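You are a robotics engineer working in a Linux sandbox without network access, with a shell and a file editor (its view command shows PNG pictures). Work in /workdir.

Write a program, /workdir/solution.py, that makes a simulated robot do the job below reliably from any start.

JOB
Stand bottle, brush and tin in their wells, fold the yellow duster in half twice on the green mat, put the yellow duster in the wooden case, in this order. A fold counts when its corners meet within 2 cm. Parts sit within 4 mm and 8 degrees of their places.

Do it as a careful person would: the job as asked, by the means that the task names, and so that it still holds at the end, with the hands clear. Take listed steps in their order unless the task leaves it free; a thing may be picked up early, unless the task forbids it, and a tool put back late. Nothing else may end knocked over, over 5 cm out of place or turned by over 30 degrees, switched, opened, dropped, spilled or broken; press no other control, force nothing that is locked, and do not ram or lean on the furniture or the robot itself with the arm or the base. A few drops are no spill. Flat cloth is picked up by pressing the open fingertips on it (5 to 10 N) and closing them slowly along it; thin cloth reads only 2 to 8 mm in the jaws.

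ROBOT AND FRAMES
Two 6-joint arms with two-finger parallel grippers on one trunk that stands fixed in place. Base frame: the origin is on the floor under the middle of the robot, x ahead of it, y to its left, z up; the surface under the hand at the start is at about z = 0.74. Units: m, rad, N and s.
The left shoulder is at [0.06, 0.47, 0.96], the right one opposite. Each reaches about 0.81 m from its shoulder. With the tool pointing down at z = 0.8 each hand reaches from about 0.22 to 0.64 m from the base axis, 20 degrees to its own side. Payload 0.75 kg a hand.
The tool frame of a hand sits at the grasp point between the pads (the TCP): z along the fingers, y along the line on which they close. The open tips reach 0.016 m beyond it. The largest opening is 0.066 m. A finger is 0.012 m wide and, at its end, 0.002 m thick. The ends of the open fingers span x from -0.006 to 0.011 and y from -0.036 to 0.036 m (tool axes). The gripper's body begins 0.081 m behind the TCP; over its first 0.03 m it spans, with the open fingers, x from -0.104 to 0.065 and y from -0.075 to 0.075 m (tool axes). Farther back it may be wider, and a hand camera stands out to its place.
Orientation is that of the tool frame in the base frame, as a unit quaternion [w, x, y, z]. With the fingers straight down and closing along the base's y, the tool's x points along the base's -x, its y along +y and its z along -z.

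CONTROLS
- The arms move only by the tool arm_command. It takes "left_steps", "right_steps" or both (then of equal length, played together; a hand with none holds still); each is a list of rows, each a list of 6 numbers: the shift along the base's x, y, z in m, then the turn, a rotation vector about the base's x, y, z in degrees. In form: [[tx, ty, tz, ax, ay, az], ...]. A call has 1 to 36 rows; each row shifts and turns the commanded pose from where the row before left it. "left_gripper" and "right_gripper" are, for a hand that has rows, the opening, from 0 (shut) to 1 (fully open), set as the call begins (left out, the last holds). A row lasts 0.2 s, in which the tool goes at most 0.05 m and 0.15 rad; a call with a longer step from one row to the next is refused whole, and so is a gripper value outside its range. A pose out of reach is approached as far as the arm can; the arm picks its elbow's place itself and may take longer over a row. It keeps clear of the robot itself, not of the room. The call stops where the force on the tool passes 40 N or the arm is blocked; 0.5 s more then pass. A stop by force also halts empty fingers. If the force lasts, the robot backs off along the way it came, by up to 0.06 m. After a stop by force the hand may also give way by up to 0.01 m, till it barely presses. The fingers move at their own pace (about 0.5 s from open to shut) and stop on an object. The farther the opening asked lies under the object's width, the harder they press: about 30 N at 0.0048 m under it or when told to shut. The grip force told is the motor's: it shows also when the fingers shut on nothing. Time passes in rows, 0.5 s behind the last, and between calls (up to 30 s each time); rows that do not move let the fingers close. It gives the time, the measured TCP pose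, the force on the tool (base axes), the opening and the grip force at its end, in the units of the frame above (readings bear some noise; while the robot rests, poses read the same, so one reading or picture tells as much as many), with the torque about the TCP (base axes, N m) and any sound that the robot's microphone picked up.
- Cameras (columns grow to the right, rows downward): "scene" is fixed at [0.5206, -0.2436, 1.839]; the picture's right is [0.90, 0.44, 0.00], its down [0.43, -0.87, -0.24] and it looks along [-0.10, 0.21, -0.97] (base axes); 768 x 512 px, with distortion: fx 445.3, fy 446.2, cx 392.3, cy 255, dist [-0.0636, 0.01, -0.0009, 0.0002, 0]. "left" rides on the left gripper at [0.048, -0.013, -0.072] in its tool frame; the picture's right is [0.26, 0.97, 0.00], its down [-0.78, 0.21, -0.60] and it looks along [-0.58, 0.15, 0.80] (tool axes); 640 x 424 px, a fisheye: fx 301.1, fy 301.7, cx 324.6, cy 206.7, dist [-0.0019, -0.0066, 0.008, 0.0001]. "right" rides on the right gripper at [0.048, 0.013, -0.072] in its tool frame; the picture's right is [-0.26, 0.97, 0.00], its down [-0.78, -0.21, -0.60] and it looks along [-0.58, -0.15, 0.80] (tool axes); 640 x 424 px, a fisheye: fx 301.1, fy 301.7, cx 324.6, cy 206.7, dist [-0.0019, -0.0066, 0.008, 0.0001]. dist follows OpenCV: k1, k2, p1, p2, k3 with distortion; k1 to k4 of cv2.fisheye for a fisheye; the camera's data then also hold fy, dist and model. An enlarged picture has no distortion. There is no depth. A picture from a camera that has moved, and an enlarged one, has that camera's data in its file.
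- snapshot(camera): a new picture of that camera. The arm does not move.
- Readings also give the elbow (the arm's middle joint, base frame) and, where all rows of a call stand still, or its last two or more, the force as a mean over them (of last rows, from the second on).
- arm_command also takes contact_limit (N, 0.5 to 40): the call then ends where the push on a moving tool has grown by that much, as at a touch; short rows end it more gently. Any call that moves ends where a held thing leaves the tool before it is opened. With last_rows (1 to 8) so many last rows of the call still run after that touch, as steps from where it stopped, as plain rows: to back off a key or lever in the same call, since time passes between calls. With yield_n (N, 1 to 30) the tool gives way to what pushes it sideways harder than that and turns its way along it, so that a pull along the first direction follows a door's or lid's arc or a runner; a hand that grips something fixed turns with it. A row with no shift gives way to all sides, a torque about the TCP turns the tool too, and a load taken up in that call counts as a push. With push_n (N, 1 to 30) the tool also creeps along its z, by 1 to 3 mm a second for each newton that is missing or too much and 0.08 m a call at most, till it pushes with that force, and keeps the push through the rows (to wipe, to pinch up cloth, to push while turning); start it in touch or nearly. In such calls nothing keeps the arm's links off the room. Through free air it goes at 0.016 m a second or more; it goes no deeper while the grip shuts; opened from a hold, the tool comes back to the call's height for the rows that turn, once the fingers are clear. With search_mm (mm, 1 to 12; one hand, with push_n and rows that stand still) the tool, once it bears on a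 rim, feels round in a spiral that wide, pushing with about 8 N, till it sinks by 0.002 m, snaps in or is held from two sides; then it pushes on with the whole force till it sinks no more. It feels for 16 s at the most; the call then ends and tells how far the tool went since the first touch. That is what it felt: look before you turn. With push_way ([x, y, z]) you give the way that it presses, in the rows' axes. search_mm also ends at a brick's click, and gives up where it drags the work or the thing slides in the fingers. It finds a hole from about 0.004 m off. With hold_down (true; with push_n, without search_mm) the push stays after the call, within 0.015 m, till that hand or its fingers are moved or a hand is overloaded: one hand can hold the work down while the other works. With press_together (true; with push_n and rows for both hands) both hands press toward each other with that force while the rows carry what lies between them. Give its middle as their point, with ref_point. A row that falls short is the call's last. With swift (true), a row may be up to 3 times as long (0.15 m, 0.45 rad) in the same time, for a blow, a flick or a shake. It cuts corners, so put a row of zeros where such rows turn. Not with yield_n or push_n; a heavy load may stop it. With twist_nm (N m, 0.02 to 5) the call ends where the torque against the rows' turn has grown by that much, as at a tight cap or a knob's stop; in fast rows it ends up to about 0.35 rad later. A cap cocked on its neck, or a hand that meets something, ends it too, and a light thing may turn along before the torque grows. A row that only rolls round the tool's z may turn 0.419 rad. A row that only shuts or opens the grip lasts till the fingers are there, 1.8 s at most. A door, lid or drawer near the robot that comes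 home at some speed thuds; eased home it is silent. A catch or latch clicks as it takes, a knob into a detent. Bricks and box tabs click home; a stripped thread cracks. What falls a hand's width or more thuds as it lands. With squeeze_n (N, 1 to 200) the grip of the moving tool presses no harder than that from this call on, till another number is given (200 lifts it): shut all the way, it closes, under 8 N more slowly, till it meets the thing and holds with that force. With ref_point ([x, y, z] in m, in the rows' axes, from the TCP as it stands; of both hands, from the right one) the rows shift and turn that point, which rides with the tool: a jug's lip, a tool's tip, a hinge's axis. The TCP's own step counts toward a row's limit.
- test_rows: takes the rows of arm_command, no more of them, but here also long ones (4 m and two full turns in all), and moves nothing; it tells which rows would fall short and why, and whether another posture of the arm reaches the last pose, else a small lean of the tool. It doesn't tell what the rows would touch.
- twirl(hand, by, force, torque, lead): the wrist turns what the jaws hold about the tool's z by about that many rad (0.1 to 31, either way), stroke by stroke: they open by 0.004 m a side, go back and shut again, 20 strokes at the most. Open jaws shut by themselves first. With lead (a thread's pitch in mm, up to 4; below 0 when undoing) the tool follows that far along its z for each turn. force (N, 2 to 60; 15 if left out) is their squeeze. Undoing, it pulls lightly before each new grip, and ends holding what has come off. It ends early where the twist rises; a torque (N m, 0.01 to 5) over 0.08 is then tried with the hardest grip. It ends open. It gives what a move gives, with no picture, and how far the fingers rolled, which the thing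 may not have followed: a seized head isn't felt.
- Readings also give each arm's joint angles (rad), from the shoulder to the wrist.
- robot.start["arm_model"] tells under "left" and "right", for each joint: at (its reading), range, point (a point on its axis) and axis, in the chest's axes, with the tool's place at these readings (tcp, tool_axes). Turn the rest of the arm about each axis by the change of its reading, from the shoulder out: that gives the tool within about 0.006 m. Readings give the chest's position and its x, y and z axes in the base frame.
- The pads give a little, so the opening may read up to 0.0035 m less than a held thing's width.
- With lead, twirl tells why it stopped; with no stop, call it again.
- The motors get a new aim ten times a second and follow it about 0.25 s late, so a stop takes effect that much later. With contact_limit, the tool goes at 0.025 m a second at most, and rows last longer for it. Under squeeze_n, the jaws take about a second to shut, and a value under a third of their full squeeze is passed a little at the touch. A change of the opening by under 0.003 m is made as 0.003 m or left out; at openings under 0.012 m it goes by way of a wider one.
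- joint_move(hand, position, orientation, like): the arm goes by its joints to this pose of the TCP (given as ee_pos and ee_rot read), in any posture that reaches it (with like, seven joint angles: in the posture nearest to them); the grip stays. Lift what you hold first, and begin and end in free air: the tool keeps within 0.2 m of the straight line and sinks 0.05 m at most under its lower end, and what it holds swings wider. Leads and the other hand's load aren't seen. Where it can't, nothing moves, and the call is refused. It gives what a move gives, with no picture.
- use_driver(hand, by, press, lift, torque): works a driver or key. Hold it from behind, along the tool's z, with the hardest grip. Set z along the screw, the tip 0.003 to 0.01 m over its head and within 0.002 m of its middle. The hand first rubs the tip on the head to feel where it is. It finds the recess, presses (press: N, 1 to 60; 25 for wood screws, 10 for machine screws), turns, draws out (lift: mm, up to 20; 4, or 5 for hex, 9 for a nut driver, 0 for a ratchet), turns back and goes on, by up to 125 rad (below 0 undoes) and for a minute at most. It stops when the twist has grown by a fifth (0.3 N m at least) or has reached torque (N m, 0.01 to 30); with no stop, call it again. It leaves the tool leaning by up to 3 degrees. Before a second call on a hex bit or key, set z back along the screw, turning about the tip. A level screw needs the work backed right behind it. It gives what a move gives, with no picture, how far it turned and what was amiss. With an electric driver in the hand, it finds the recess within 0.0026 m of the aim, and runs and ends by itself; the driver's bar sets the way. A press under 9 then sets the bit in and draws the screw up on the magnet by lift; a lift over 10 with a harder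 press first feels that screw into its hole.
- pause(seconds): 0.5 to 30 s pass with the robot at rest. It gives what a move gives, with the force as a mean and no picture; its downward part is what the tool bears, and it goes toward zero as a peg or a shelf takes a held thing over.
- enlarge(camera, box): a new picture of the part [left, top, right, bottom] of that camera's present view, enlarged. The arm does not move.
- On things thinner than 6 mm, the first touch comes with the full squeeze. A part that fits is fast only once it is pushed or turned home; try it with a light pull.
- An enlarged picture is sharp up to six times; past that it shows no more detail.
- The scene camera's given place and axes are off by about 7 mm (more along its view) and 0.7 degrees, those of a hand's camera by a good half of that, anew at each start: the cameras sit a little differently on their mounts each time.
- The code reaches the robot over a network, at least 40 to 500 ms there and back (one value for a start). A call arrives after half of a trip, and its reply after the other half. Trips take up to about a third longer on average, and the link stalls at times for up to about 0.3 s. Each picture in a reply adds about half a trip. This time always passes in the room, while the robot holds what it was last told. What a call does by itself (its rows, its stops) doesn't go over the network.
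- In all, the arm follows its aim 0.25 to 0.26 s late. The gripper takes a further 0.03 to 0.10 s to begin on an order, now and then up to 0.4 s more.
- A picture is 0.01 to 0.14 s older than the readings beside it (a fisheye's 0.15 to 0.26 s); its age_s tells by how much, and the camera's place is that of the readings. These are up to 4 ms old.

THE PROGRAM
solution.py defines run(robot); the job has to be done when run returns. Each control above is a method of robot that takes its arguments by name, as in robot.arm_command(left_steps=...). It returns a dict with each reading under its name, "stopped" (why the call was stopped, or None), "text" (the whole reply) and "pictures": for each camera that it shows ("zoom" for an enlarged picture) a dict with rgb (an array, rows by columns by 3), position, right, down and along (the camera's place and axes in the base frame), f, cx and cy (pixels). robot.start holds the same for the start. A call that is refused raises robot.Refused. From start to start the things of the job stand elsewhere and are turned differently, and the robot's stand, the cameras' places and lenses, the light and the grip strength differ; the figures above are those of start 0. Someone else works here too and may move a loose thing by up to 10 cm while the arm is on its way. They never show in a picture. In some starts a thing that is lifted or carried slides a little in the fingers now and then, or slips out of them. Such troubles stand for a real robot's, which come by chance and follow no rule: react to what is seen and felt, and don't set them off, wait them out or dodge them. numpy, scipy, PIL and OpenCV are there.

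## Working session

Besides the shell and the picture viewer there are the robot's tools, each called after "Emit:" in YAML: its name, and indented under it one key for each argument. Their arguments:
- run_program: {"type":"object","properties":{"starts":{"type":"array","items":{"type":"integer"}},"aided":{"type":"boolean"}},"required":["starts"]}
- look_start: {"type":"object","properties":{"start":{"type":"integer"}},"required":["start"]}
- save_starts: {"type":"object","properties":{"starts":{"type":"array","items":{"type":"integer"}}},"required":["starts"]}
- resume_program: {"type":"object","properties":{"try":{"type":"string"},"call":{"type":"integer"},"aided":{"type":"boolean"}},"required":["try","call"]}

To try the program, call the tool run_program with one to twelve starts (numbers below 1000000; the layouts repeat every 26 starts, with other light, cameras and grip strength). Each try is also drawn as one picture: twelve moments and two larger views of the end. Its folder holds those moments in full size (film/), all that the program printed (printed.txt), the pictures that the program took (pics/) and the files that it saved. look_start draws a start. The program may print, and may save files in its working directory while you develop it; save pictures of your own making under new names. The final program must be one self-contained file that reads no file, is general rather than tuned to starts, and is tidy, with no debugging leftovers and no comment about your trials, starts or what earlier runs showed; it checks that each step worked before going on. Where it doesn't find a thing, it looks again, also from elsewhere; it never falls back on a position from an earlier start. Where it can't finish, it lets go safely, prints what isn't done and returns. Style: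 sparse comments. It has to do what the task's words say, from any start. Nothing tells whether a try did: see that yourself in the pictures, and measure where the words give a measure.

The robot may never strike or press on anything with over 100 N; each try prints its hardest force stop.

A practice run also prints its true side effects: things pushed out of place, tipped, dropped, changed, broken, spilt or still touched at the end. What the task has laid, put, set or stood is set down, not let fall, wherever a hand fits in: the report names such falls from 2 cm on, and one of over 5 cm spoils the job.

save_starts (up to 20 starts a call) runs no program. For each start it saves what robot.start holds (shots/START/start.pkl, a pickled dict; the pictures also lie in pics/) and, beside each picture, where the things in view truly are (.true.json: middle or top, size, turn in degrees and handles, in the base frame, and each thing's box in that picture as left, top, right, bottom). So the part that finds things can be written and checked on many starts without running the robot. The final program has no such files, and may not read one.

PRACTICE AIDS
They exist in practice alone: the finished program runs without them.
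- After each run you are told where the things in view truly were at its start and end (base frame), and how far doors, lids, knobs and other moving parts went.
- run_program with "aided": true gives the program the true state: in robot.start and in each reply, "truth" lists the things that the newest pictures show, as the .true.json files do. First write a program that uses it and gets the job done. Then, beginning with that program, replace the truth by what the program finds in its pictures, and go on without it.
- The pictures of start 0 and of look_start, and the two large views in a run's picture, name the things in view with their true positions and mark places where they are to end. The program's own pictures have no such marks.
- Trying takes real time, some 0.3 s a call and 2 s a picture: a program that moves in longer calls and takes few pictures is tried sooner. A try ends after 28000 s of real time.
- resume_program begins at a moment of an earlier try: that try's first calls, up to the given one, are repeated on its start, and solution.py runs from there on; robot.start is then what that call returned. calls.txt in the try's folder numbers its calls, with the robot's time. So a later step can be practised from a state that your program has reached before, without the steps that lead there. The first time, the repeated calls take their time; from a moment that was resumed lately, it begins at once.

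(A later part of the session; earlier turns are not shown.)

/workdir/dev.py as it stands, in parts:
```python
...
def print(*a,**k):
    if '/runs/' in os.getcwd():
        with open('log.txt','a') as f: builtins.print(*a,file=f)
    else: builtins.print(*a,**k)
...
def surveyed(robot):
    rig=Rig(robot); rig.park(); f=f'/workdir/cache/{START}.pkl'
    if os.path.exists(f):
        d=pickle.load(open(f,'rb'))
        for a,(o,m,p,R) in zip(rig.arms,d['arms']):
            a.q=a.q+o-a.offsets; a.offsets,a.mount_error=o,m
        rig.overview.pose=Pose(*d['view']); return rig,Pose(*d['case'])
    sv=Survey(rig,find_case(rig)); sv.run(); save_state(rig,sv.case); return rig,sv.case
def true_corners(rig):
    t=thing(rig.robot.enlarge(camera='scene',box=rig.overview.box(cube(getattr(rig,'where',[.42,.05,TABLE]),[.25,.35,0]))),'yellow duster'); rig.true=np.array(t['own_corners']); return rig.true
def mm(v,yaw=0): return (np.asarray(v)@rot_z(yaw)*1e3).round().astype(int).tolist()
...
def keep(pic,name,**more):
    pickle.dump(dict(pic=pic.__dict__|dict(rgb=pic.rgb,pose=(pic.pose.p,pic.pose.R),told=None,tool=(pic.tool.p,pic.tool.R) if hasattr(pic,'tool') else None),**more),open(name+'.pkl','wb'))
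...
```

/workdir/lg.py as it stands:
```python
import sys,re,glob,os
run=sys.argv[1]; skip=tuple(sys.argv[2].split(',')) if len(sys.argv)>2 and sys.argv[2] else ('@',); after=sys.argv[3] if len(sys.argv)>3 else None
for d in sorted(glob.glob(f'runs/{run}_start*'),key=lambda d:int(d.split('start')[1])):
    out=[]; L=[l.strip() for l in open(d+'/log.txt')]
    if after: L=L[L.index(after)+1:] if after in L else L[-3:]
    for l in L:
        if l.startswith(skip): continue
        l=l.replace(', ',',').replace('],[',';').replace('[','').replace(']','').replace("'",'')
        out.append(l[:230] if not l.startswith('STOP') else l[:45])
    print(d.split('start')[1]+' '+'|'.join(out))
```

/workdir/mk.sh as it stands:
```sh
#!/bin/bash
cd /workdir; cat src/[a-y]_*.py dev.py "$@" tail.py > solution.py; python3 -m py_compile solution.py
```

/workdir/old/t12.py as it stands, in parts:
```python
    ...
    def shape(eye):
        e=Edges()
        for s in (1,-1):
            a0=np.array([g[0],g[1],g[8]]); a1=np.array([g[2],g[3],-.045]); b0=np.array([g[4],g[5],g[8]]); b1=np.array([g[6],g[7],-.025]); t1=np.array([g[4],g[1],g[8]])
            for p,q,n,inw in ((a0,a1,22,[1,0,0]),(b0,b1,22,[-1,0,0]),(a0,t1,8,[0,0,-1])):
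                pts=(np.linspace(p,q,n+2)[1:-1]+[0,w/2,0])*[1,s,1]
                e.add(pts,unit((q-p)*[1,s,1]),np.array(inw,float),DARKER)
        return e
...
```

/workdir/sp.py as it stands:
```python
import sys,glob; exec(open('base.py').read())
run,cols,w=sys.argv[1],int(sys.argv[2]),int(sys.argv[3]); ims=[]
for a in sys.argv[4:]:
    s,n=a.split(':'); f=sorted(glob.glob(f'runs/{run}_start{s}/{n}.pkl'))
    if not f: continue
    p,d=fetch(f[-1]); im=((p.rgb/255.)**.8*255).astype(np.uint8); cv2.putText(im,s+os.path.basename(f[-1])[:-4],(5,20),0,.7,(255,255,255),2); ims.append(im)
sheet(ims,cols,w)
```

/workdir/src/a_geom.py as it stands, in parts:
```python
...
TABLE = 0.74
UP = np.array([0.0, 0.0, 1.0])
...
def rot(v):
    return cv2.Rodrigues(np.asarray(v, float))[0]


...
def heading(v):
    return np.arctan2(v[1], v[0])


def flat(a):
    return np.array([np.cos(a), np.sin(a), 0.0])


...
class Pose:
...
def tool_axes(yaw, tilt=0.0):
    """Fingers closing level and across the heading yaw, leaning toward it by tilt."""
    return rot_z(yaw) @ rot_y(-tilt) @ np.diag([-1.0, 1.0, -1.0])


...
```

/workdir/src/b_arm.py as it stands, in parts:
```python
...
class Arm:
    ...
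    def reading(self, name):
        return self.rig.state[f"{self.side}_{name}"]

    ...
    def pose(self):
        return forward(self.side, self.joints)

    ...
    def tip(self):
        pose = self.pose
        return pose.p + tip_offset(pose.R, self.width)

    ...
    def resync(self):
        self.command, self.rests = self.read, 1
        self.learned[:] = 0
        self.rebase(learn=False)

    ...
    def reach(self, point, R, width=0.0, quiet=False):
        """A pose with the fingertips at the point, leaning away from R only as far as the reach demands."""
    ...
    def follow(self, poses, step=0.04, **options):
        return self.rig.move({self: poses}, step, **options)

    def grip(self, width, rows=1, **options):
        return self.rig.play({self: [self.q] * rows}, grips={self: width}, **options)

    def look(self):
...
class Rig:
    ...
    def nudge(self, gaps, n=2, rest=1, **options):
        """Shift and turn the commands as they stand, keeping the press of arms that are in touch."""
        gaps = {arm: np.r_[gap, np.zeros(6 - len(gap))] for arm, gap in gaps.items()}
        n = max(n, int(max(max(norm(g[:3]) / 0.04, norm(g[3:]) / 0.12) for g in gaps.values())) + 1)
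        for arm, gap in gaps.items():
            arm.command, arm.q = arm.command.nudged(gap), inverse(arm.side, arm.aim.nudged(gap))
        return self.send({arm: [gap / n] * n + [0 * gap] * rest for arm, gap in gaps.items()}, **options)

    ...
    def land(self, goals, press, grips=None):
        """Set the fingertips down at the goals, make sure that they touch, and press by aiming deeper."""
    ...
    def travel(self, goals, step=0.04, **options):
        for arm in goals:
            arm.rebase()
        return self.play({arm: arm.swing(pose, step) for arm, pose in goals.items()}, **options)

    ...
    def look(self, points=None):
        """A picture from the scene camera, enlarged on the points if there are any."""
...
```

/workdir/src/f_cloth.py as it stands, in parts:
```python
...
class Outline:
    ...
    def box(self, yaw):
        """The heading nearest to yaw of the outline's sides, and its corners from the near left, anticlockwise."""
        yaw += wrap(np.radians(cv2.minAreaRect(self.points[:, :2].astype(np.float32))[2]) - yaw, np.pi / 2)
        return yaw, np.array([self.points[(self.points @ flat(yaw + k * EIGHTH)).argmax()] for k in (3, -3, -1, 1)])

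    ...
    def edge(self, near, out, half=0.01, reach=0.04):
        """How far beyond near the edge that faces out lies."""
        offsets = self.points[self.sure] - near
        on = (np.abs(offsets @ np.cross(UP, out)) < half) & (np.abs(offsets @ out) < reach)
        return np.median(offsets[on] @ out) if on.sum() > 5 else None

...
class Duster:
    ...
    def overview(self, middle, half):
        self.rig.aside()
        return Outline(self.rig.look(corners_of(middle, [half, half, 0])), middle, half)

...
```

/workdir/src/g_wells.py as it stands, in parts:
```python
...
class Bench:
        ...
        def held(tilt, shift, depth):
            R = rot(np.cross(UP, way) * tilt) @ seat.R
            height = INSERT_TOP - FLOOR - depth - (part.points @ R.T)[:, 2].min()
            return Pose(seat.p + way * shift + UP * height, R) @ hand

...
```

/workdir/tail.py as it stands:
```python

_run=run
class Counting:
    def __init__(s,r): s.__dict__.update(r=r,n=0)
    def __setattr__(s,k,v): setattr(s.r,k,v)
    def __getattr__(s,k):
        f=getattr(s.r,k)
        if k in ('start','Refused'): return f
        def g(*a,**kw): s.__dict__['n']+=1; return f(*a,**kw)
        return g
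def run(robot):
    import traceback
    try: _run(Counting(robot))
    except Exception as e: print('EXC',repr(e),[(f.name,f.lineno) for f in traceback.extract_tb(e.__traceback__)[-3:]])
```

View /workdir/v/a.png

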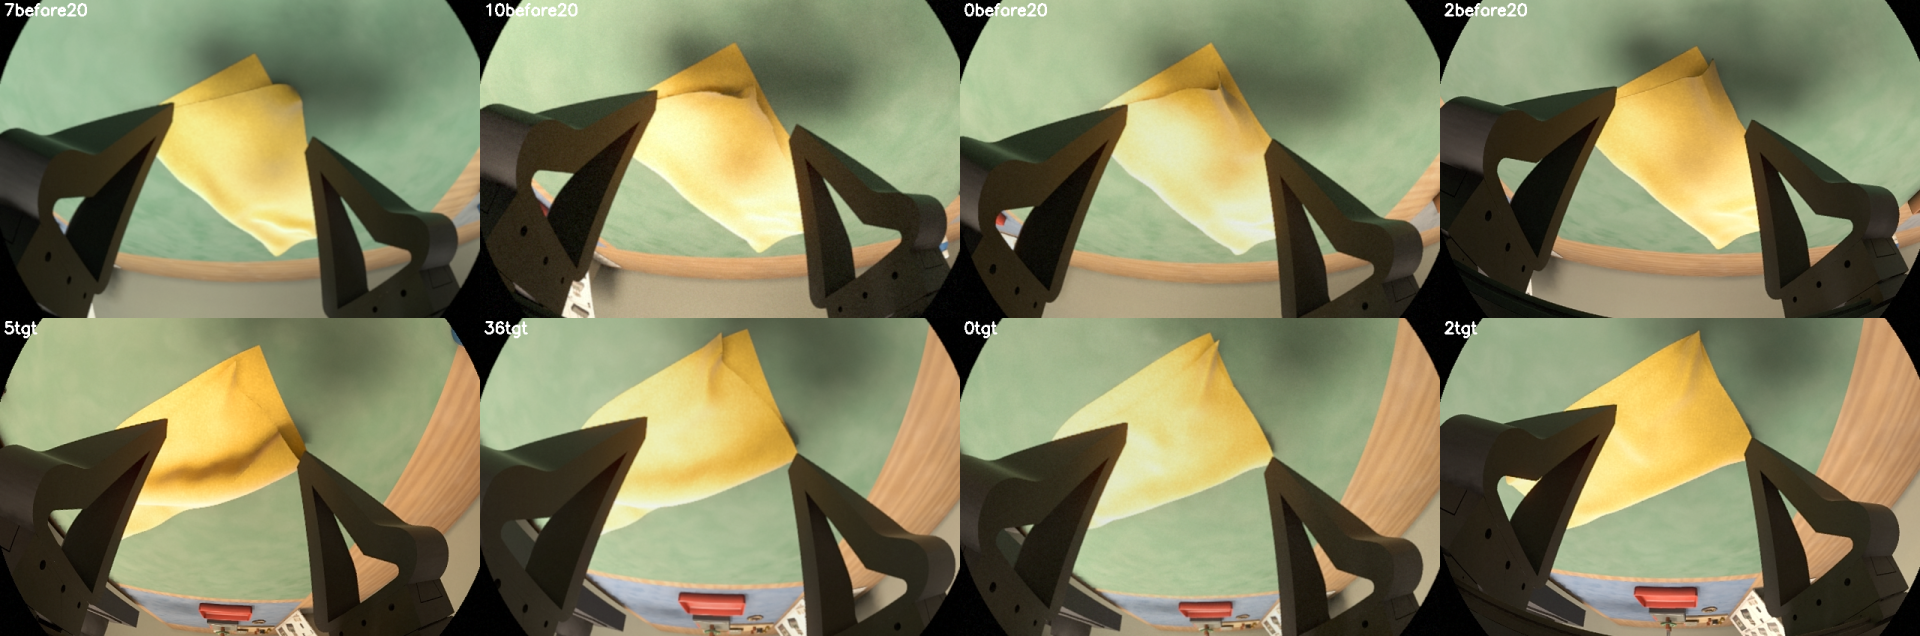

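```bash
cd /workdir; for r in 079 082 091 093; do python3 lg.py $r wall,case,moved,land,astride,STOP,own,stair,dep,up,out,pin,blunt,G,F,V,turned,in,iron,shut,CASE,MAT,e2,tip,held,shift,off | sed 's/|scoop [-0-9:.]*$//; s/below 0.028 0 /b/; s/scoop //'; done
```

```text
0 -0:1.9,-1:2.4|at 24,-3;21,5|b-52 22 0 17,3;11,2|h1 6,-4,17;7,9,5|e1 6,0,14;-5,14,0|scoop -0:2.2|43,-45
2 2:1.7,-1:1.5|at 24,-2;26,2|b-63 18 2 6,2;-2,-2|h1 5,-1,16;5,11,21|e1 3,1,5;-3,12,6|scoop 2:2.7|33,-62
3 -1:1.7,-0:2.0|at 26,4;22,-1|below 0.022 -0.015 -61 24 -6 0,5;10,7|h1 2,-5,12;14,15,19|e1 4,1,9;2,11,5|scoop -0:2.0|34,-63
5 3:1.2,-0:1.7|at 22,-4;22,2|b-54 -10 1 1,-3;0,-3|h1 3,-9,16;2,5,11|e1 -4,-7,11;-9,11,5|scoop 2:2.4|62,-30
10 1:2.2,-0:3.5|at 23,-8;22,2|b-56 26 3 -5,9;-3,3|h1 -2,-3,13;5,6,6|e1 -3,-1,7;-7,12,0|scoop 2:1.9|45,-87
13 1:6.3,0:7.1|at 24,0;22,1|b-58 20 1 0,5;1,2|h1 5,-4,14;6,9,8|e1 -24,-27,3;12,6,67|EXC Trouble(a corner of the duster is not where it was seen) (run,1779),(second_fold,1299),(take_layers,1272)
22 2:1.9,-0:2.2|at 25,-4;25,0|below 0.022 -0.015 -62 18 -1 -4,0;2,1|h1 -2,-5,8;13,17,15|e1 4,1,6;5,15,4|scoop 4:1.6|40,-67
28 1:4.5,-2:1.8|at 26,0;22,5|b-56 23 2 3,3;-2,0|h1 4,-5,12;8,6,2|e1 -2,-7,4;12,1,1|scoop 2:2.1|32,-60
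0 -0:1.9,-1:1.2|at 24,2;24,5|b-64 9 1 17,5;10,3|h1 8,-4,18;9,8,16|e1 3,-4,11;4,4,3|scoop 0:1.7|0,-65
2 1:6.8,-1:5.5|at 25,-1;26,5|b-62 17 2 4,1;-1,-3|h1 4,-6,14;2,4,11|e1 -3,-6,4;1,6,1|scoop 2:2.5|-11,-72
3 -0:1.7,0:9.2|scoop -0:2.6|at 25,1;26,-2|below 0.022 -0.015 -60 21 -7 1,5;9,6|h1 5,-9,15;11,7,14|e1 1,-8,9;-6,8,10|scoop -0:2.6|10,-75
5 3:1.2,-1:2.4|at 23,-5;22,0|b-54 10 2 2,-2;0,-3|h1 7,-10,14;-3,3,16|e1 -3,-9,8;-6,4,6|scoop 2:2.7|-4,-72
7 1:1.8,-1:4.2|at 26,-4;24,13|b-60 24 -2 6,1;6,-1|h1 4,-3,18;5,5,12|e1 -4,-9,10;0,8,1|scoop 1:2.2|17,-69
10 1:1.9,-0:2.2|at 24,-1;22,-1|b-59 13 2 -5,9;-4,3|h1 1,-4,13;1,1,16|e1 -2,-3,0;-5,8,3|scoop 2:2.6|17,-76
13 2:1.7,0:1.7|at 25,-1;22,1|b-56 28 0 -1,4;1,3|h1 -1,-4,15;7,4,10|e1 -2,-3,3;2,7,3|scoop 1:1.9|-10,-82
22 2:2.2,-0:1.9|at 27,-4;23,-2|below 0.022 -0.015 -61 11 -1 -3,0;3,0|h1 2,-6,10;7,4,18|e1 3,-2,3;4,3,3|scoop 3:2.9|7,-77
28 1:3.4,-2:1.8|at 26,-1;22,1|below 0.022 -0.015 -62 7 0 3,3;7,2|h1 2,-7,9;11,2,18|e1 -1,-8,1;11,1,5|scoop 2:2.2|2,-69
29 -1:1.7,0:7.6|at 26,1;22,-6|below 0.022 0.015 -66 3 1 1,7;-1,2|h1 7,-5,16;8,6,13|e1 1,-3,4;7,3,4|scoop 0:2.3|10,-73
0 -0:1.9,-0:1.7|at 23,-1;22,9|b-62 11 1 16,5;11,2|h1 4,-2,14;4,1,13|e1 -3,-5,14;-2,2,2|scoop -0:2.4
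2 2:6.3,-1:4.2|at 23,-2;25,3|b-59 21 2 4,0;-1,-3|h1 3,-5,11;7,5,8|e1 -3,-6,3;6,4,1|scoop 2:2.9
3 -1:2.0,-0:1.7|at 26,3;22,-2|below 0.022 0.015 -61 14 -1 2,6;4,5|h1 3,-4,13;10,7,19|e1 4,0,11;-3,12,4|scoop -0:1.7
5 2:1.0,-1:2.0|at 24,-4;24,2|b-58 0 1 1,-2;1,-3|h1 8,-12,16;3,1,7|e1 -4,-12,10;-3,7,4|scoop 3:2.2
7 1:2.2,-1:3.2|at 26,-11;23,6|b-60 24 -2 6,0;6,-2|h1 2,-2,17;5,2,10|e1 -4,-5,11;-1,6,2|scoop 1:2.2
10 1:2.2,-0:4.2|at 22,-3;21,8|b-58 23 2 -5,9;-3,4|h1 4,-2,17;8,2,2|e1 -2,-4,5;0,8,2|scoop 2:2.6
13 1:1.9,0:8.4|scoop 0:2.3|at 26,-2;25,0|b-60 47 2 0,5;1,2|h1 3,-8,10;3,2,13|e1 0,2,2;-5,15,6|scoop 1:2.7
22 2:1.6,-0:1.6|at 25,-8;25,1|b-58 23 3 -3,1;-4,-2|h1 0,-4,9;1,5,21|e1 1,2,2;-7,12,2|scoop 3:1.9
28 1:1.8,-2:1.9|at 28,0;22,4|below 0.022 -0.015 -62 14 -3 3,3;8,4|h1 3,-9,10;11,2,9|e1 2,-10,3;14,1,6|scoop 2:1.9
29 -1:1.0,0:1.7|at 24,4;22,-4|b-58 -2 1 2,6;-2,2|h1 9,-6,19;4,3,18|e1 0,-6,9;1,7,5|scoop -0:2.3
36 -1:2.0,0:2.0|at 27,-3;21,5|b-58 21 -1 -4,7;-4,4|h1 6,-7,14;2,5,8|e1 -1,-12,3;-1,3,8|scoop 1:2.0
39 1:1.9,1:1.7|at 25,-6;22,4|b-59 22 0 -1,5;-1,3|h1 -1,-5,6;4,5,9|e1 -5,-4,4;-1,7,2|scoop 1:2.3
0 -0:1.9,-1:1.7|at 23,1;25,12|b-66 3 2 17,7;10,4|h1 5,0,14;6,4,13|e1 5,3,12;5,18,1
2 2:1.7,-1:1.7|at 22,-5;26,4|b-58 21 1 3,0;-2,-2|h1 -1,-4,16;6,8,8|e1 -3,1,11;-6,12,1
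3 -1:1.7,0:2.0|at 25,2;22,-2|below 0.022 0.015 -58 24 -2 1,6;0,3|h1 9,-6,17;7,6,16|e1 2,-2,7;4,3,3
5 3:1.2,-1:2.0|at 25,-4;22,2|b-58 -3 2 1,-2;0,-4|h1 8,-11,16;12,7,26|e1 0,-19,7;-3,-5,9
7 1:2.2,-1:3.0|at 27,-7;21,12|b-62 8 -1 5,1;7,-1|h1 4,-7,25;-11,34,0|e1 3,-4,18;-11,34,0
10 1:1.9,-0:1.0|at 22,-6;20,2|b-63 11 4 -9,8;-3,1|h1 -5,-4,11;4,-1,10|e1 -4,-1,11;9,37,3
13 1:1.7,0:8.0|scoop 1:1.7|at 26,-3;22,0|b-60 17 1 -2,5;1,1|h1 1,-7,10;3,4,19|e1 -8,-7,7;7,3,9
22 2:1.9,0:1.6|at 27,-5;23,-3|below 0.022 -0.015 -63 14 -1 -3,0;0,0|h1 2,-7,9;9,6,11|e1 3,-4,2;1,11,5
28 1:7.2,-2:7.8|at 25,0;23,5|below 0.022 -0.015 -62 33 0 0,2;9,1|h1 -3,-6,11;16,7,8|e1 -5,-5,5;11,6,1
36 -1:2.0,-0:2.0|at 25,-8;23,5|b-61 20 1 -5,7;-4,4|h1 4,-7,14;2,3,9|e1 -7,-16,1;2,-3,4
```

```bash
cd /workdir; cat > pin.py <<'E'
def cpose(arm,p,v,w,lean,fwd,turn):
    L=rot(np.cross(v,UP)*lean); return arm.reach(p-L@v*w/2,L@tool_axes(heading(v)+turn*np.pi/2,fwd))
def pinch(d,arm,edge,v,depth,lean,fwd,turn,press=.004,extra=.0005,tag='p'):
    rig=d.rig; width=depth+.012
    clamp=lambda p,w: cpose(arm,p,v,w,lean,fwd,turn)
    rig.travel({arm: clamp(edge + v * (depth - 0.01) + UP * 0.05, width)}, grips={arm: width}, rest=1)
    outline = d.outline(arm, edge)
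    point = edge + v * (depth - ((outline and outline.edge(edge, -v, 0.015)) or 0))
    rig.land({arm: clamp(point + UP * width * np.sin(lean), width)}, press)
    log=[]; last=width; l0=arm.pose.R[2,1]
    for opening in [*np.arange(width-.005, 0.008, -.005), 0.0]:
        ahead = (point - arm.tip) @ v - max(opening, 0.004) / 2 + 0.001
        st=rig.nudge({arm: v * np.clip(ahead, 0, 0.005)-UP*(extra+(last-opening)/2*np.sin(lean))*(opening>.012)}, 1, 1); last=opening
        st2=rig.nudge({arm: np.zeros(3)},1,0,grips={arm:opening})
        if (st or st2) and opening>.01: rig.nudge({arm:-UP*.011},2,1)
        log.append('%.0f:%.1f:%.0f%s'%(arm.width*1e3,(arm.tip[2]-TABLE)*1e3,arm.reading('force')[2],'!'*bool(st or st2)))
    rig.nudge({arm: np.zeros(3)}, 2, 0); arm.resync(); print(*log,'lean %.2f'%abs(l0),'W %.1f'%(arm.width*1e3),mm(arm.tip-point,heading(v))[:2])
    return point,clamp
E
cat > e44.py <<'E'
def run(robot):
    rig,case=surveyed(robot); d=Duster(rig); L,R=rig.arms; rig.where=[.5,-.15,TABLE]
    var=[(.025,.04,.3),(.025,.08,.3),(.025,.15,.3),(.018,.06,.3),(.034,.05,.3),(.025,.06,0),(.025,.0,.3),(.025,.25,.3)]
    for i,a in enumerate(var):
        yaw,k=d.overview(np.array([.5,-.17,TABLE]),.33).box(0); c=1-i%2; v=flat(yaw); side=flat(yaw+np.pi/2)
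        k0=true_corners(rig).copy(); print('V',a,'AB'[c])
        point,clamp=pinch(d,R,k[c]+side*(.03 if c else -.03),v,*a,1); k1=true_corners(rig).copy()
        R.follow([clamp(point+UP*.02,0),clamp(point+v*.005+UP*.035,0)],.01,free=False,rest=1); keep(R.look(),f'up{i}'); k2=true_corners(rig).copy()
        R.follow([clamp(point+UP*.012,0),clamp(point+UP*.004,0)],.008,rest=1); R.grip(.022,4); R.follow([R.aim+UP*.02,R.aim+UP*.06],.01,rest=1); keep(R.look(),f'end{i}')
        k3=true_corners(rig); print('shut',mm((k1-k0)[c],yaw),'up',mm((k2-k0)[c],yaw),'end',mm((k3-k0)[c],yaw),mm((k3-k0)[3-c],yaw)[:2])
    rig.travel({R:Pose([.35,-.1,.9],tool_axes(.5))})
E
./mk.sh pin.py e44.py
```

```text
(no output)
```

Emit:
run_program:
  starts: [0,3]
  aided: true

```text
start 0: the program ran to its end; ended at 387 s after 278 calls; force stops 14, the hardest at 47 N; side effects: none; picture: runs/113_start0/film.png
truly, at the start (base frame, m): fluid bottle middle [0.514, 0.292, 0.782], turned -84.0 degrees; record brush middle [0.303, 0.301, 0.759], turned 68.0 degrees; putty tin middle [0.591, 0.306, 0.757], turned -131.0 degrees; yellow duster middle [0.525, -0.204, 0.74], its own corners [[0.407, -0.043, 0.741], [0.382, -0.331, 0.741], [0.634, -0.359, 0.741], [0.659, -0.071, 0.743]], 100% lying open; green mat top [0.435, -0.03, 0.74], turned 90.0 degrees; wooden case top [0.496, 0.11, 0.745], turned -90.0 degrees; wooden case middle [0.525, 0.11, 0.755], turned -90.0 degrees
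truly, at the end (base frame, m): fluid bottle middle [0.514, 0.292, 0.782], turned -84.0 degrees; record brush middle [0.303, 0.301, 0.759], turned 68.0 degrees; putty tin middle [0.591, 0.306, 0.757], turned -131.0 degrees; yellow duster middle [0.504, -0.225, 0.742], its own corners [[0.406, -0.082, 0.741], [0.399, -0.338, 0.741], [0.611, -0.377, 0.741], [0.632, -0.089, 0.743]], 94% lying open; green mat top [0.435, -0.03, 0.74], turned 90.0 degrees; wooden case top [0.496, 0.11, 0.745], turned -90.0 degrees; wooden case middle [0.525, 0.11, 0.755], turned -90.0 degrees

start 3: the program ran to its end; ended at 361 s after 275 calls; force stops 14, the hardest at 48 N; side effects: none; picture: runs/113_start3/film.png
truly, at the start (base frame, m): fluid bottle middle [0.598, 0.371, 0.782], turned 158.0 degrees; record brush middle [0.685, 0.352, 0.759], turned 141.0 degrees; putty tin middle [0.308, 0.308, 0.757], turned 151.0 degrees; yellow duster middle [0.498, -0.175, 0.74], its own corners [[0.372, -0.02, 0.741], [0.362, -0.309, 0.741], [0.615, -0.323, 0.741], [0.625, -0.035, 0.743]], 100% lying open; green mat top [0.435, 0.02, 0.74], turned 90.0 degrees; wooden case top [0.496, 0.16, 0.745], turned -90.0 degrees
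truly, at the end (base frame, m): fluid bottle middle [0.598, 0.371, 0.782], turned 158.0 degrees; record brush middle [0.685, 0.352, 0.759], turned 141.0 degrees; putty tin middle [0.308, 0.308, 0.757], turned 151.0 degrees; yellow duster middle [0.485, -0.192, 0.742], its own corners [[0.367, -0.058, 0.754], [0.393, -0.319, 0.746], [0.595, -0.34, 0.741], [0.607, -0.051, 0.743]], 94% lying open; green mat top [0.435, 0.02, 0.74], turned 90.0 degrees; wooden case top [0.496, 0.16, 0.745], turned -90.0 degrees; wooden case middle [0.525, 0.16, 0.755], turned -90.0 degrees; scrap tray middle [0.49, -0.45, 0.752], turned -90.0 degrees
```

```bash
cd /workdir; python3 lg.py 113 STOP,land | sed 's/|V/\nV/g'; python3 sp.py 113 8 240 $(for s in 0 3; do for n in up end; do for i in 0 1 2 3 4 5 6 7; do echo $s:$n$i; done; done; done)
```

```text
0 V (0.025,0.04,0.3) B|34:-1.2:30 34:-1.1:25! 32:-1.1:25! 30:-0.8:22! 12:-0.9:20! 2:-0.3:17 lean 0.05 W 1.7 -7,10|shut 17,17,25 up 29,6,54 end 4,-4,5 -6,-8
V (0.025,0.08,0.3) A|33:-0.1:18 28:-0.2:15 23:-0.3:17 19:-0.3:18 12:-0.3:18 4:0.3:12 lean 0.10 W 3.8 2,10|shut 43,1,4 up 25,-19,18 end 39,-6,3 0,0
V (0.025,0.15,0.3) B|33:-1.2:28 33:-0.8:25! 31:-0.9:26! 29:-0.9:26! 11:-1.0:21! 2:-0.5:4! lean 0.09 W 2.4 -7,7|shut 7,9,9 up 23,0,51 end 5,5,-3 -4,-2
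V (0.018,0.06,0.3) A|26:-0.1:10 19:-0.3:13 15:-0.1:10! 10:-0.1:7 3:0.6:11 lean 0.06 W 2.9 -1,8|shut 25,9,0 up 28,2,31 end 15,2,11 -6,0
V (0.034,0.05,0.3) B|43:-1.0:28 38:-1.0:29 32:-1.2:24! 24:-1.2:23! 22:-1.0:21! 17:-1.0:23! 12:-1.1:21! 2:-0.7:18 lean 0.06 W 2.2 -2,11|shut 39,9,21 up 49,-2,52 end 13,0,-1 2,-3
V (0.025,0.06,0) A|33:-0.4:10 26:-0.6:15! 21:-0.6:13! 17:-0.4:13 12:-0.4:10! 2:0.3:11 lean 0.06 W 1.7 -1,13|shut 15,4,11 up 27,-3,37 end 32,-3,17 -2,0
V (0.025,0.0,0.3) B|32:-1.2:14 26:-0.9:14 21:-1.1:16 17:-1.0:19 12:-0.7:18 2:-0.4:19 lean 0.02 W 2.4 -2,2|shut 29,2,20 up 35,-2,48 end 6,5,0 -14,-6
V (0.025,0.25,0.3) A|33:0.1:16 28:0.0:21 26:0.3:13! 16:0.0:12! 12:0.1:10! 1:0.5:9 lean 0.20 W 1.4 -3,15|shut 38,9,0 up 32,-9,20 end 18,1,0 0,0
3 V (0.025,0.04,0.3) B|34:-0.3:32 33:-0.2:29! 26:-0.0:24! 16:-0.2:21! 12:0.1:13! 2:0.7:14 lean 0.06 W 1.7 -2,8|shut 23,15,-1 up 31,5,28 end 9,3,0 2,-3
V (0.025,0.08,0.3) A|33:-0.7:14 28:-0.9:15 24:-0.7:16 18:-0.6:17 12:-0.5:8! 1:0.5:9 lean 0.09 W 1.3 1,12|shut 40,1,10 up 54,-20,10 end 59,-19,5 0,-1
V (0.025,0.15,0.3) B|34:-0.4:30 33:-0.3:26! 23:-0.1:27! 23:-0.3:26! 12:0.1:16! 2:0.6:17 lean 0.08 W 1.7 -4,7|shut 16,11,0 up 30,1,22 end 8,-4,0 6,0
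V (0.018,0.06,0.3) A|26:-0.7:17 22:-0.7:18 16:-0.8:16 10:-0.3:11 3:0.2:13 lean 0.06 W 2.6 2,7|shut 9,-10,9 up 22,-27,14 end 18,-15,14 -1,1
V (0.034,0.05,0.3) B|43:-0.3:22 42:-0.0:26! 43:-0.1:25! 41:-0.0:24! 38:-0.1:26! 16:-0.1:21! 11:0.1:17 2:0.5:15 lean 0.06 W 2.0 -1,10|shut 33,-2,1 up 40,-14,32 end 32,-18,0 -6,-8
V (0.025,0.06,0) A|33:-1.1:19 28:-1.1:18 23:-1.1:21 18:-1.0:15! 12:-1.0:13! 5:-0.5:13 lean 0.07 W 4.6 1,10|shut 26,4,-10 up 24,14,14 end 29,2,-10 0,0
V (0.025,0.0,0.3) B|30:0.3:9 26:0.1:16 22:0.3:15 16:0.4:16 12:0.3:17 6:0.4:17 lean 0.02 W 6.3 -2,3|shut 27,6,0 up 28,8,32 end 36,-5,4 -14,-8
V (0.025,0.25,0.3) A|33:-0.3:16 28:-0.4:22 23:-0.4:20 18:-0.2:11! 12:-0.2:10 1:0.2:9 lean 0.23 W 1.3 -4,10|shut 33,0,0 up 37,2,31 end -3,-1,-5 -2,0
```

View /workdir/v/a.png

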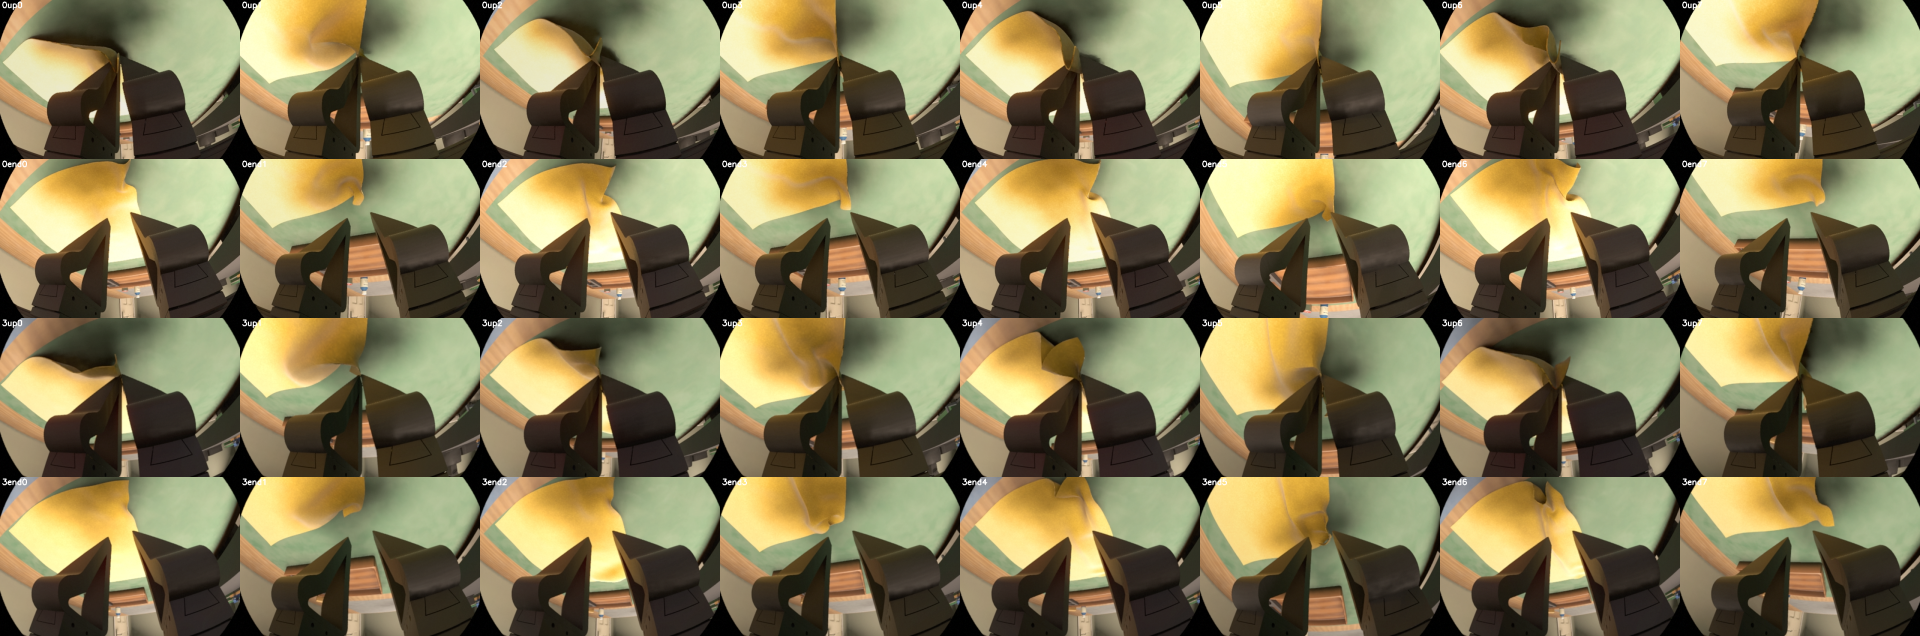

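```bash
cd /workdir; cat > rg.py <<'E'
import re,glob,sys,ast,numpy as np
np.set_printoptions(precision=1,suppress=True,linewidth=200)
def nums(l): return [float(x) for x in re.findall(r'-?\d+\.?\d*',l)]
rows=[]
for r in sys.argv[1:]:
  for d in sorted(glob.glob(f'runs/{r}_start*'),key=lambda d:int(d.split('start')[1])):
    L=[l.strip() for l in open(d+'/log.txt')]; g=lambda p:[l[len(p):] for l in L if l.startswith(p)]
    try:
        G=nums(g('G ')[-1]); sh=nums(g('shift ')[-1])[-2:]; dep=nums(g('dep ')[-1]); st=nums(g('stair ')[-1]); tip=np.array(nums(g('tip ')[-1])); held=np.array(nums(g('held ')[-1])[:9]).reshape(3,3); e2=np.array(nums(g('e2 ')[-1])[:9]).reshape(3,3); M=np.array(nums(g('MAT ')[-1])[:9]).reshape(3,3)
    except Exception as e: continue
    t=tip[:2]-G[:2]; f=M[1:,:2].mean(0)
    print(r,d.split('start')[1].rjust(2),'sh',sh,'dep',dep,'st',st,'tip',t,'held-t',held[1:,:2].mean(0)-t,'z',held[1:,2],'e2-t',e2[1:,:2].mean(0)-t,'fin-t',f-t,'B-C',(M[1]-M[2])[:2])
    rows.append(np.r_[sh,dep,st[:2],t,f-t])
X=np.array(rows); ok=np.abs(X[:,4:6]).max(1)<25; X=X[ok]
for name,cols in dict(none=[],shift=[0],shift2=[0,1],dep=[2,3],sd=[0,2,3],st=[4,5],tip=[6,7],all=[0,1,2,3,4,5,6,7]).items():
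    A=np.c_[np.ones(len(X)),X[:,cols]]; c=np.linalg.lstsq(A,X[:,-2:],rcond=None)[0]; res=X[:,-2:]-A@c
    print(name,np.sqrt((res**2).sum(0)/(len(X)-A.shape[1])),c.T.round(2).tolist())
E
python3 rg.py 079 082 091 093 | sed 's/\.0//g; s/\. / /g'
```

```text
082  0 sh [-6, 3] dep [20, -4] st [4, -5, 3] tip [-16 -19.] held-t [ 2.5 -2.5] z [29 31.] e2-t [ 9  12.5] fin-t [15 24.] B-C [-2  8.]
082  2 sh [-13, 6] dep [23, -1] st [6, -1, 1] tip [-17 -18.] held-t [ 0 -3.] z [40 43.] e2-t [34.5 36.5] fin-t [32 43.] B-C [6 0.]
082  3 sh [-18, 9] dep [22, 1] st [8, 6, 10] tip [-26 -28.] held-t [-2.5 -3 ] z [53 57.] e2-t [38  44.5] fin-t [39.5 47 ] B-C [ 5 14.]
082  5 sh [-13, 6] dep [22, -4] st [4, 6, 6] tip [-18 -19.] held-t [-1.5 -1.5] z [34 37.] e2-t [22.5 31 ] fin-t [25  43.5] B-C [6 3.]
082  7 sh [-7, 4] dep [21, -3] st [8, 0, 1] tip [-18 -19.] held-t [ 1 -2.] z [32 35.] e2-t [23.5 20.5] fin-t [24.5 24.5] B-C [-1 17.]
082 10 sh [-10, 5] dep [22, -1] st [8, 5, 3] tip [-19 -18.] held-t [5  1.5] z [34 27.] e2-t [24 14.] fin-t [29.5 24 ] B-C [ 1 14.]
082 13 sh [-9, 6] dep [22, -2] st [7, -2, 3] tip [-26 -29.] held-t [5 3.] z [46 49.] e2-t [16 29.] fin-t [14 42.] B-C [-2 12.]
082 22 sh [-16, 6] dep [24, 0] st [3, -4, 3] tip [-25 -26.] held-t [ 1.5 -0.5] z [48 54.] e2-t [28.5 40.5] fin-t [29 43.] B-C [4 2.]
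082 28 sh [-14, 6] dep [23, 2] st [1, -11, 5] tip [-25 -27.] held-t [ 3 -1.] z [46 53.] e2-t [29.5 43 ] fin-t [28.5 47 ] B-C [5 0.]
082 29 sh [-11, 6] dep [22, 2] st [3, -7, 4] tip [-25 -30.] held-t [ 3.5 -1 ] z [49 53.] e2-t [25  32.5] fin-t [25 40.] B-C [ 8 -6.]
091  0 sh [-7, 3] dep [21, -3] st [2, 2, 2] tip [-18 -38.] held-t [0  2.5] z [47 52.] e2-t [25.5 27.5] fin-t [31.5 36.5] B-C [5 3.]
091  2 sh [-10, 5] dep [24, -1] st [4, -6, 1] tip [-23 -38.] held-t [-1 -2.] z [51 54.] e2-t [28.5 32 ] fin-t [27.5 36.5] B-C [9 5.]
091  3 sh [-5, 3] dep [21, -1] st [12, 3, 4] tip [-15 -40.] held-t [1.5 5 ] z [46 47.] e2-t [21 24.] fin-t [23  25.5] B-C [ 4 11.]
091  5 sh [-15, 8] dep [22, -3] st [7, 3, 4] tip [-31 -38.] held-t [-2.5 -1 ] z [53 54.] e2-t [28.5 44 ] fin-t [29  52.5] B-C [8 3.]
091  7 sh [-5, 2] dep [21, -4] st [6, 2, 2] tip [-21 -36.] held-t [0  3.5] z [46 48.] e2-t [21  20.5] fin-t [19  27.5] B-C [10  3.]
091 10 sh [-6, 2] dep [21, 0] st [8, 0, 2] tip [-16 -41.] held-t [-0.5  3.5] z [52 50.] e2-t [11  8.] fin-t [ 5  15.5] B-C [-12   3.]
091 13 sh [-5, 3] dep [22, -1] st [15, 5, 6] tip [-29 -37.] held-t [1.5 6 ] z [41 46.] e2-t [21.5 21.5] fin-t [23 34.] B-C [2 4.]
091 22 sh [-14, 8] dep [21, -4] st [12, 7, 2] tip [-29 -36.] held-t [2  2.5] z [45 40.] e2-t [30.5 25 ] fin-t [31.5 30.5] B-C [3 7.]
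091 28 sh [-7, 4] dep [22, 3] st [1, -14, 6] tip [-18 -38.] held-t [2.5 3.5] z [47 52.] e2-t [31  28.5] fin-t [31.5 31 ] B-C [13 -6.]
091 29 sh [-14, 6] dep [19, 1] st [7, -1, 5] tip [-27 -40.] held-t [0 2.] z [58 55.] e2-t [39  32.5] fin-t [39.5 34 ] B-C [5 4.]
091 36 sh [-8, 5] dep [21, -1] st [3, 1, 8] tip [-21 -40.] held-t [1.5 4.5] z [51 52.] e2-t [25.5 39.5] fin-t [26  40.5] B-C [6 9.]
091 39 sh [-12, 5] dep [22, 1] st [7, 1, 2] tip [-26 -37.] held-t [-2.5  0 ] z [51 53.] e2-t [20 26.] fin-t [20.5 29.5] B-C [9 9.]
093  0 sh [-7, 4] dep [20, -4] st [18, -5, 1] tip [-21 -33.] held-t [2 3.] z [31 46.] e2-t [13.5 10 ] fin-t [20.5 17 ] B-C [-9 16.]
093  2 sh [-13, 6] dep [23, -3] st [12, 6, 1] tip [-30 -32.] held-t [1.5 2 ] z [54 50.] e2-t [31.5 27 ] fin-t [30 33.] B-C [8 0.]
093  3 sh [-11, 6] dep [22, -1] st [3, -4, 3] tip [-26 -36.] held-t [1 3.] z [52 55.] e2-t [24.5 33 ] fin-t [26.5 35.5] B-C [-1 11.]
093  5 sh [-17, 9] dep [23, -3] st [-5, 3, 9] tip [-35 -35.] held-t [-3  -1.5] z [53 55.] e2-t [36 57.] fin-t [32 60.] B-C [16  4.]
093  7 sh [-9, 5] dep [20, -5] st [34, 11, 0] tip [-28 -32.] held-t [-0.5  4 ] z [40 46.] e2-t [ 7  11.5] fin-t [13  13.5] B-C [-10   3.]
093 10 sh [-16, 10] dep [24, 0] st [37, -9, 3] tip [-35 -35.] held-t [-37.5 -25 ] z [14 53.] e2-t [-33.5 -15 ] fin-t [-37  -4.] B-C [ -86 -100.]
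093 13 sh [-5, 3] dep [23, -1] st [3, -7, 9] tip [-19 -30.] held-t [-2   1.5] z [42 47.] e2-t [21.5 23.5] fin-t [22.5 32 ] B-C [9 4.]
093 22 sh [-14, 7] dep [23, 0] st [11, -1, 5] tip [-32 -32.] held-t [0.5 3 ] z [42 48.] e2-t [22  46.5] fin-t [22  50.5] B-C [ 4 11.]
093 28 sh [-6, 4] dep [22, 2] st [7, -11, 1] tip [-21 -32.] held-t [1 4.] z [44 52.] e2-t [15  22.5] fin-t [18.5 28 ] B-C [3 0.]
093 36 sh [-12, 7] dep [21, 1] st [-3, -2, 4] tip [-30 -34.] held-t [-3.5  1.5] z [59 57.] e2-t [32 40.] fin-t [31.5 42.5] B-C [7 1.]
none [ 7.3 10.4] [[25.75], [35.67]]
shift [5.8 7.3] [[143, -1.13], [16.13, -1.89]]
shift2 [5.9 7 ] [[13.46, -0.74, 0.89], [142, -0.43, 3.28]]
dep [7.4 9.3] [[14.81, 0.53, 0.49], [-64.51, 4.59, 04]]
sd [5.9 7 ] [[34.4, -1.21, -0.95, 0.4], [-38.16, -1.63, 2.61, -08]]
st [7  8.9] [[29.16, -0.5, 0.39], [43.8, -1.24, 0.56]]
tip [7 8.] [[17.76, -0.52, 0.13], [15.36, -1.33, 0.34]]
all [6.3 5.9] [[30.97, -0.68, 1.47, -0.66, 0.53, -0.18, 0.19, 0.29, -09], [-33.66, 06, 2.55, 2.35, -0.17, -0.75, 0.15, -0.36, -04]]
```

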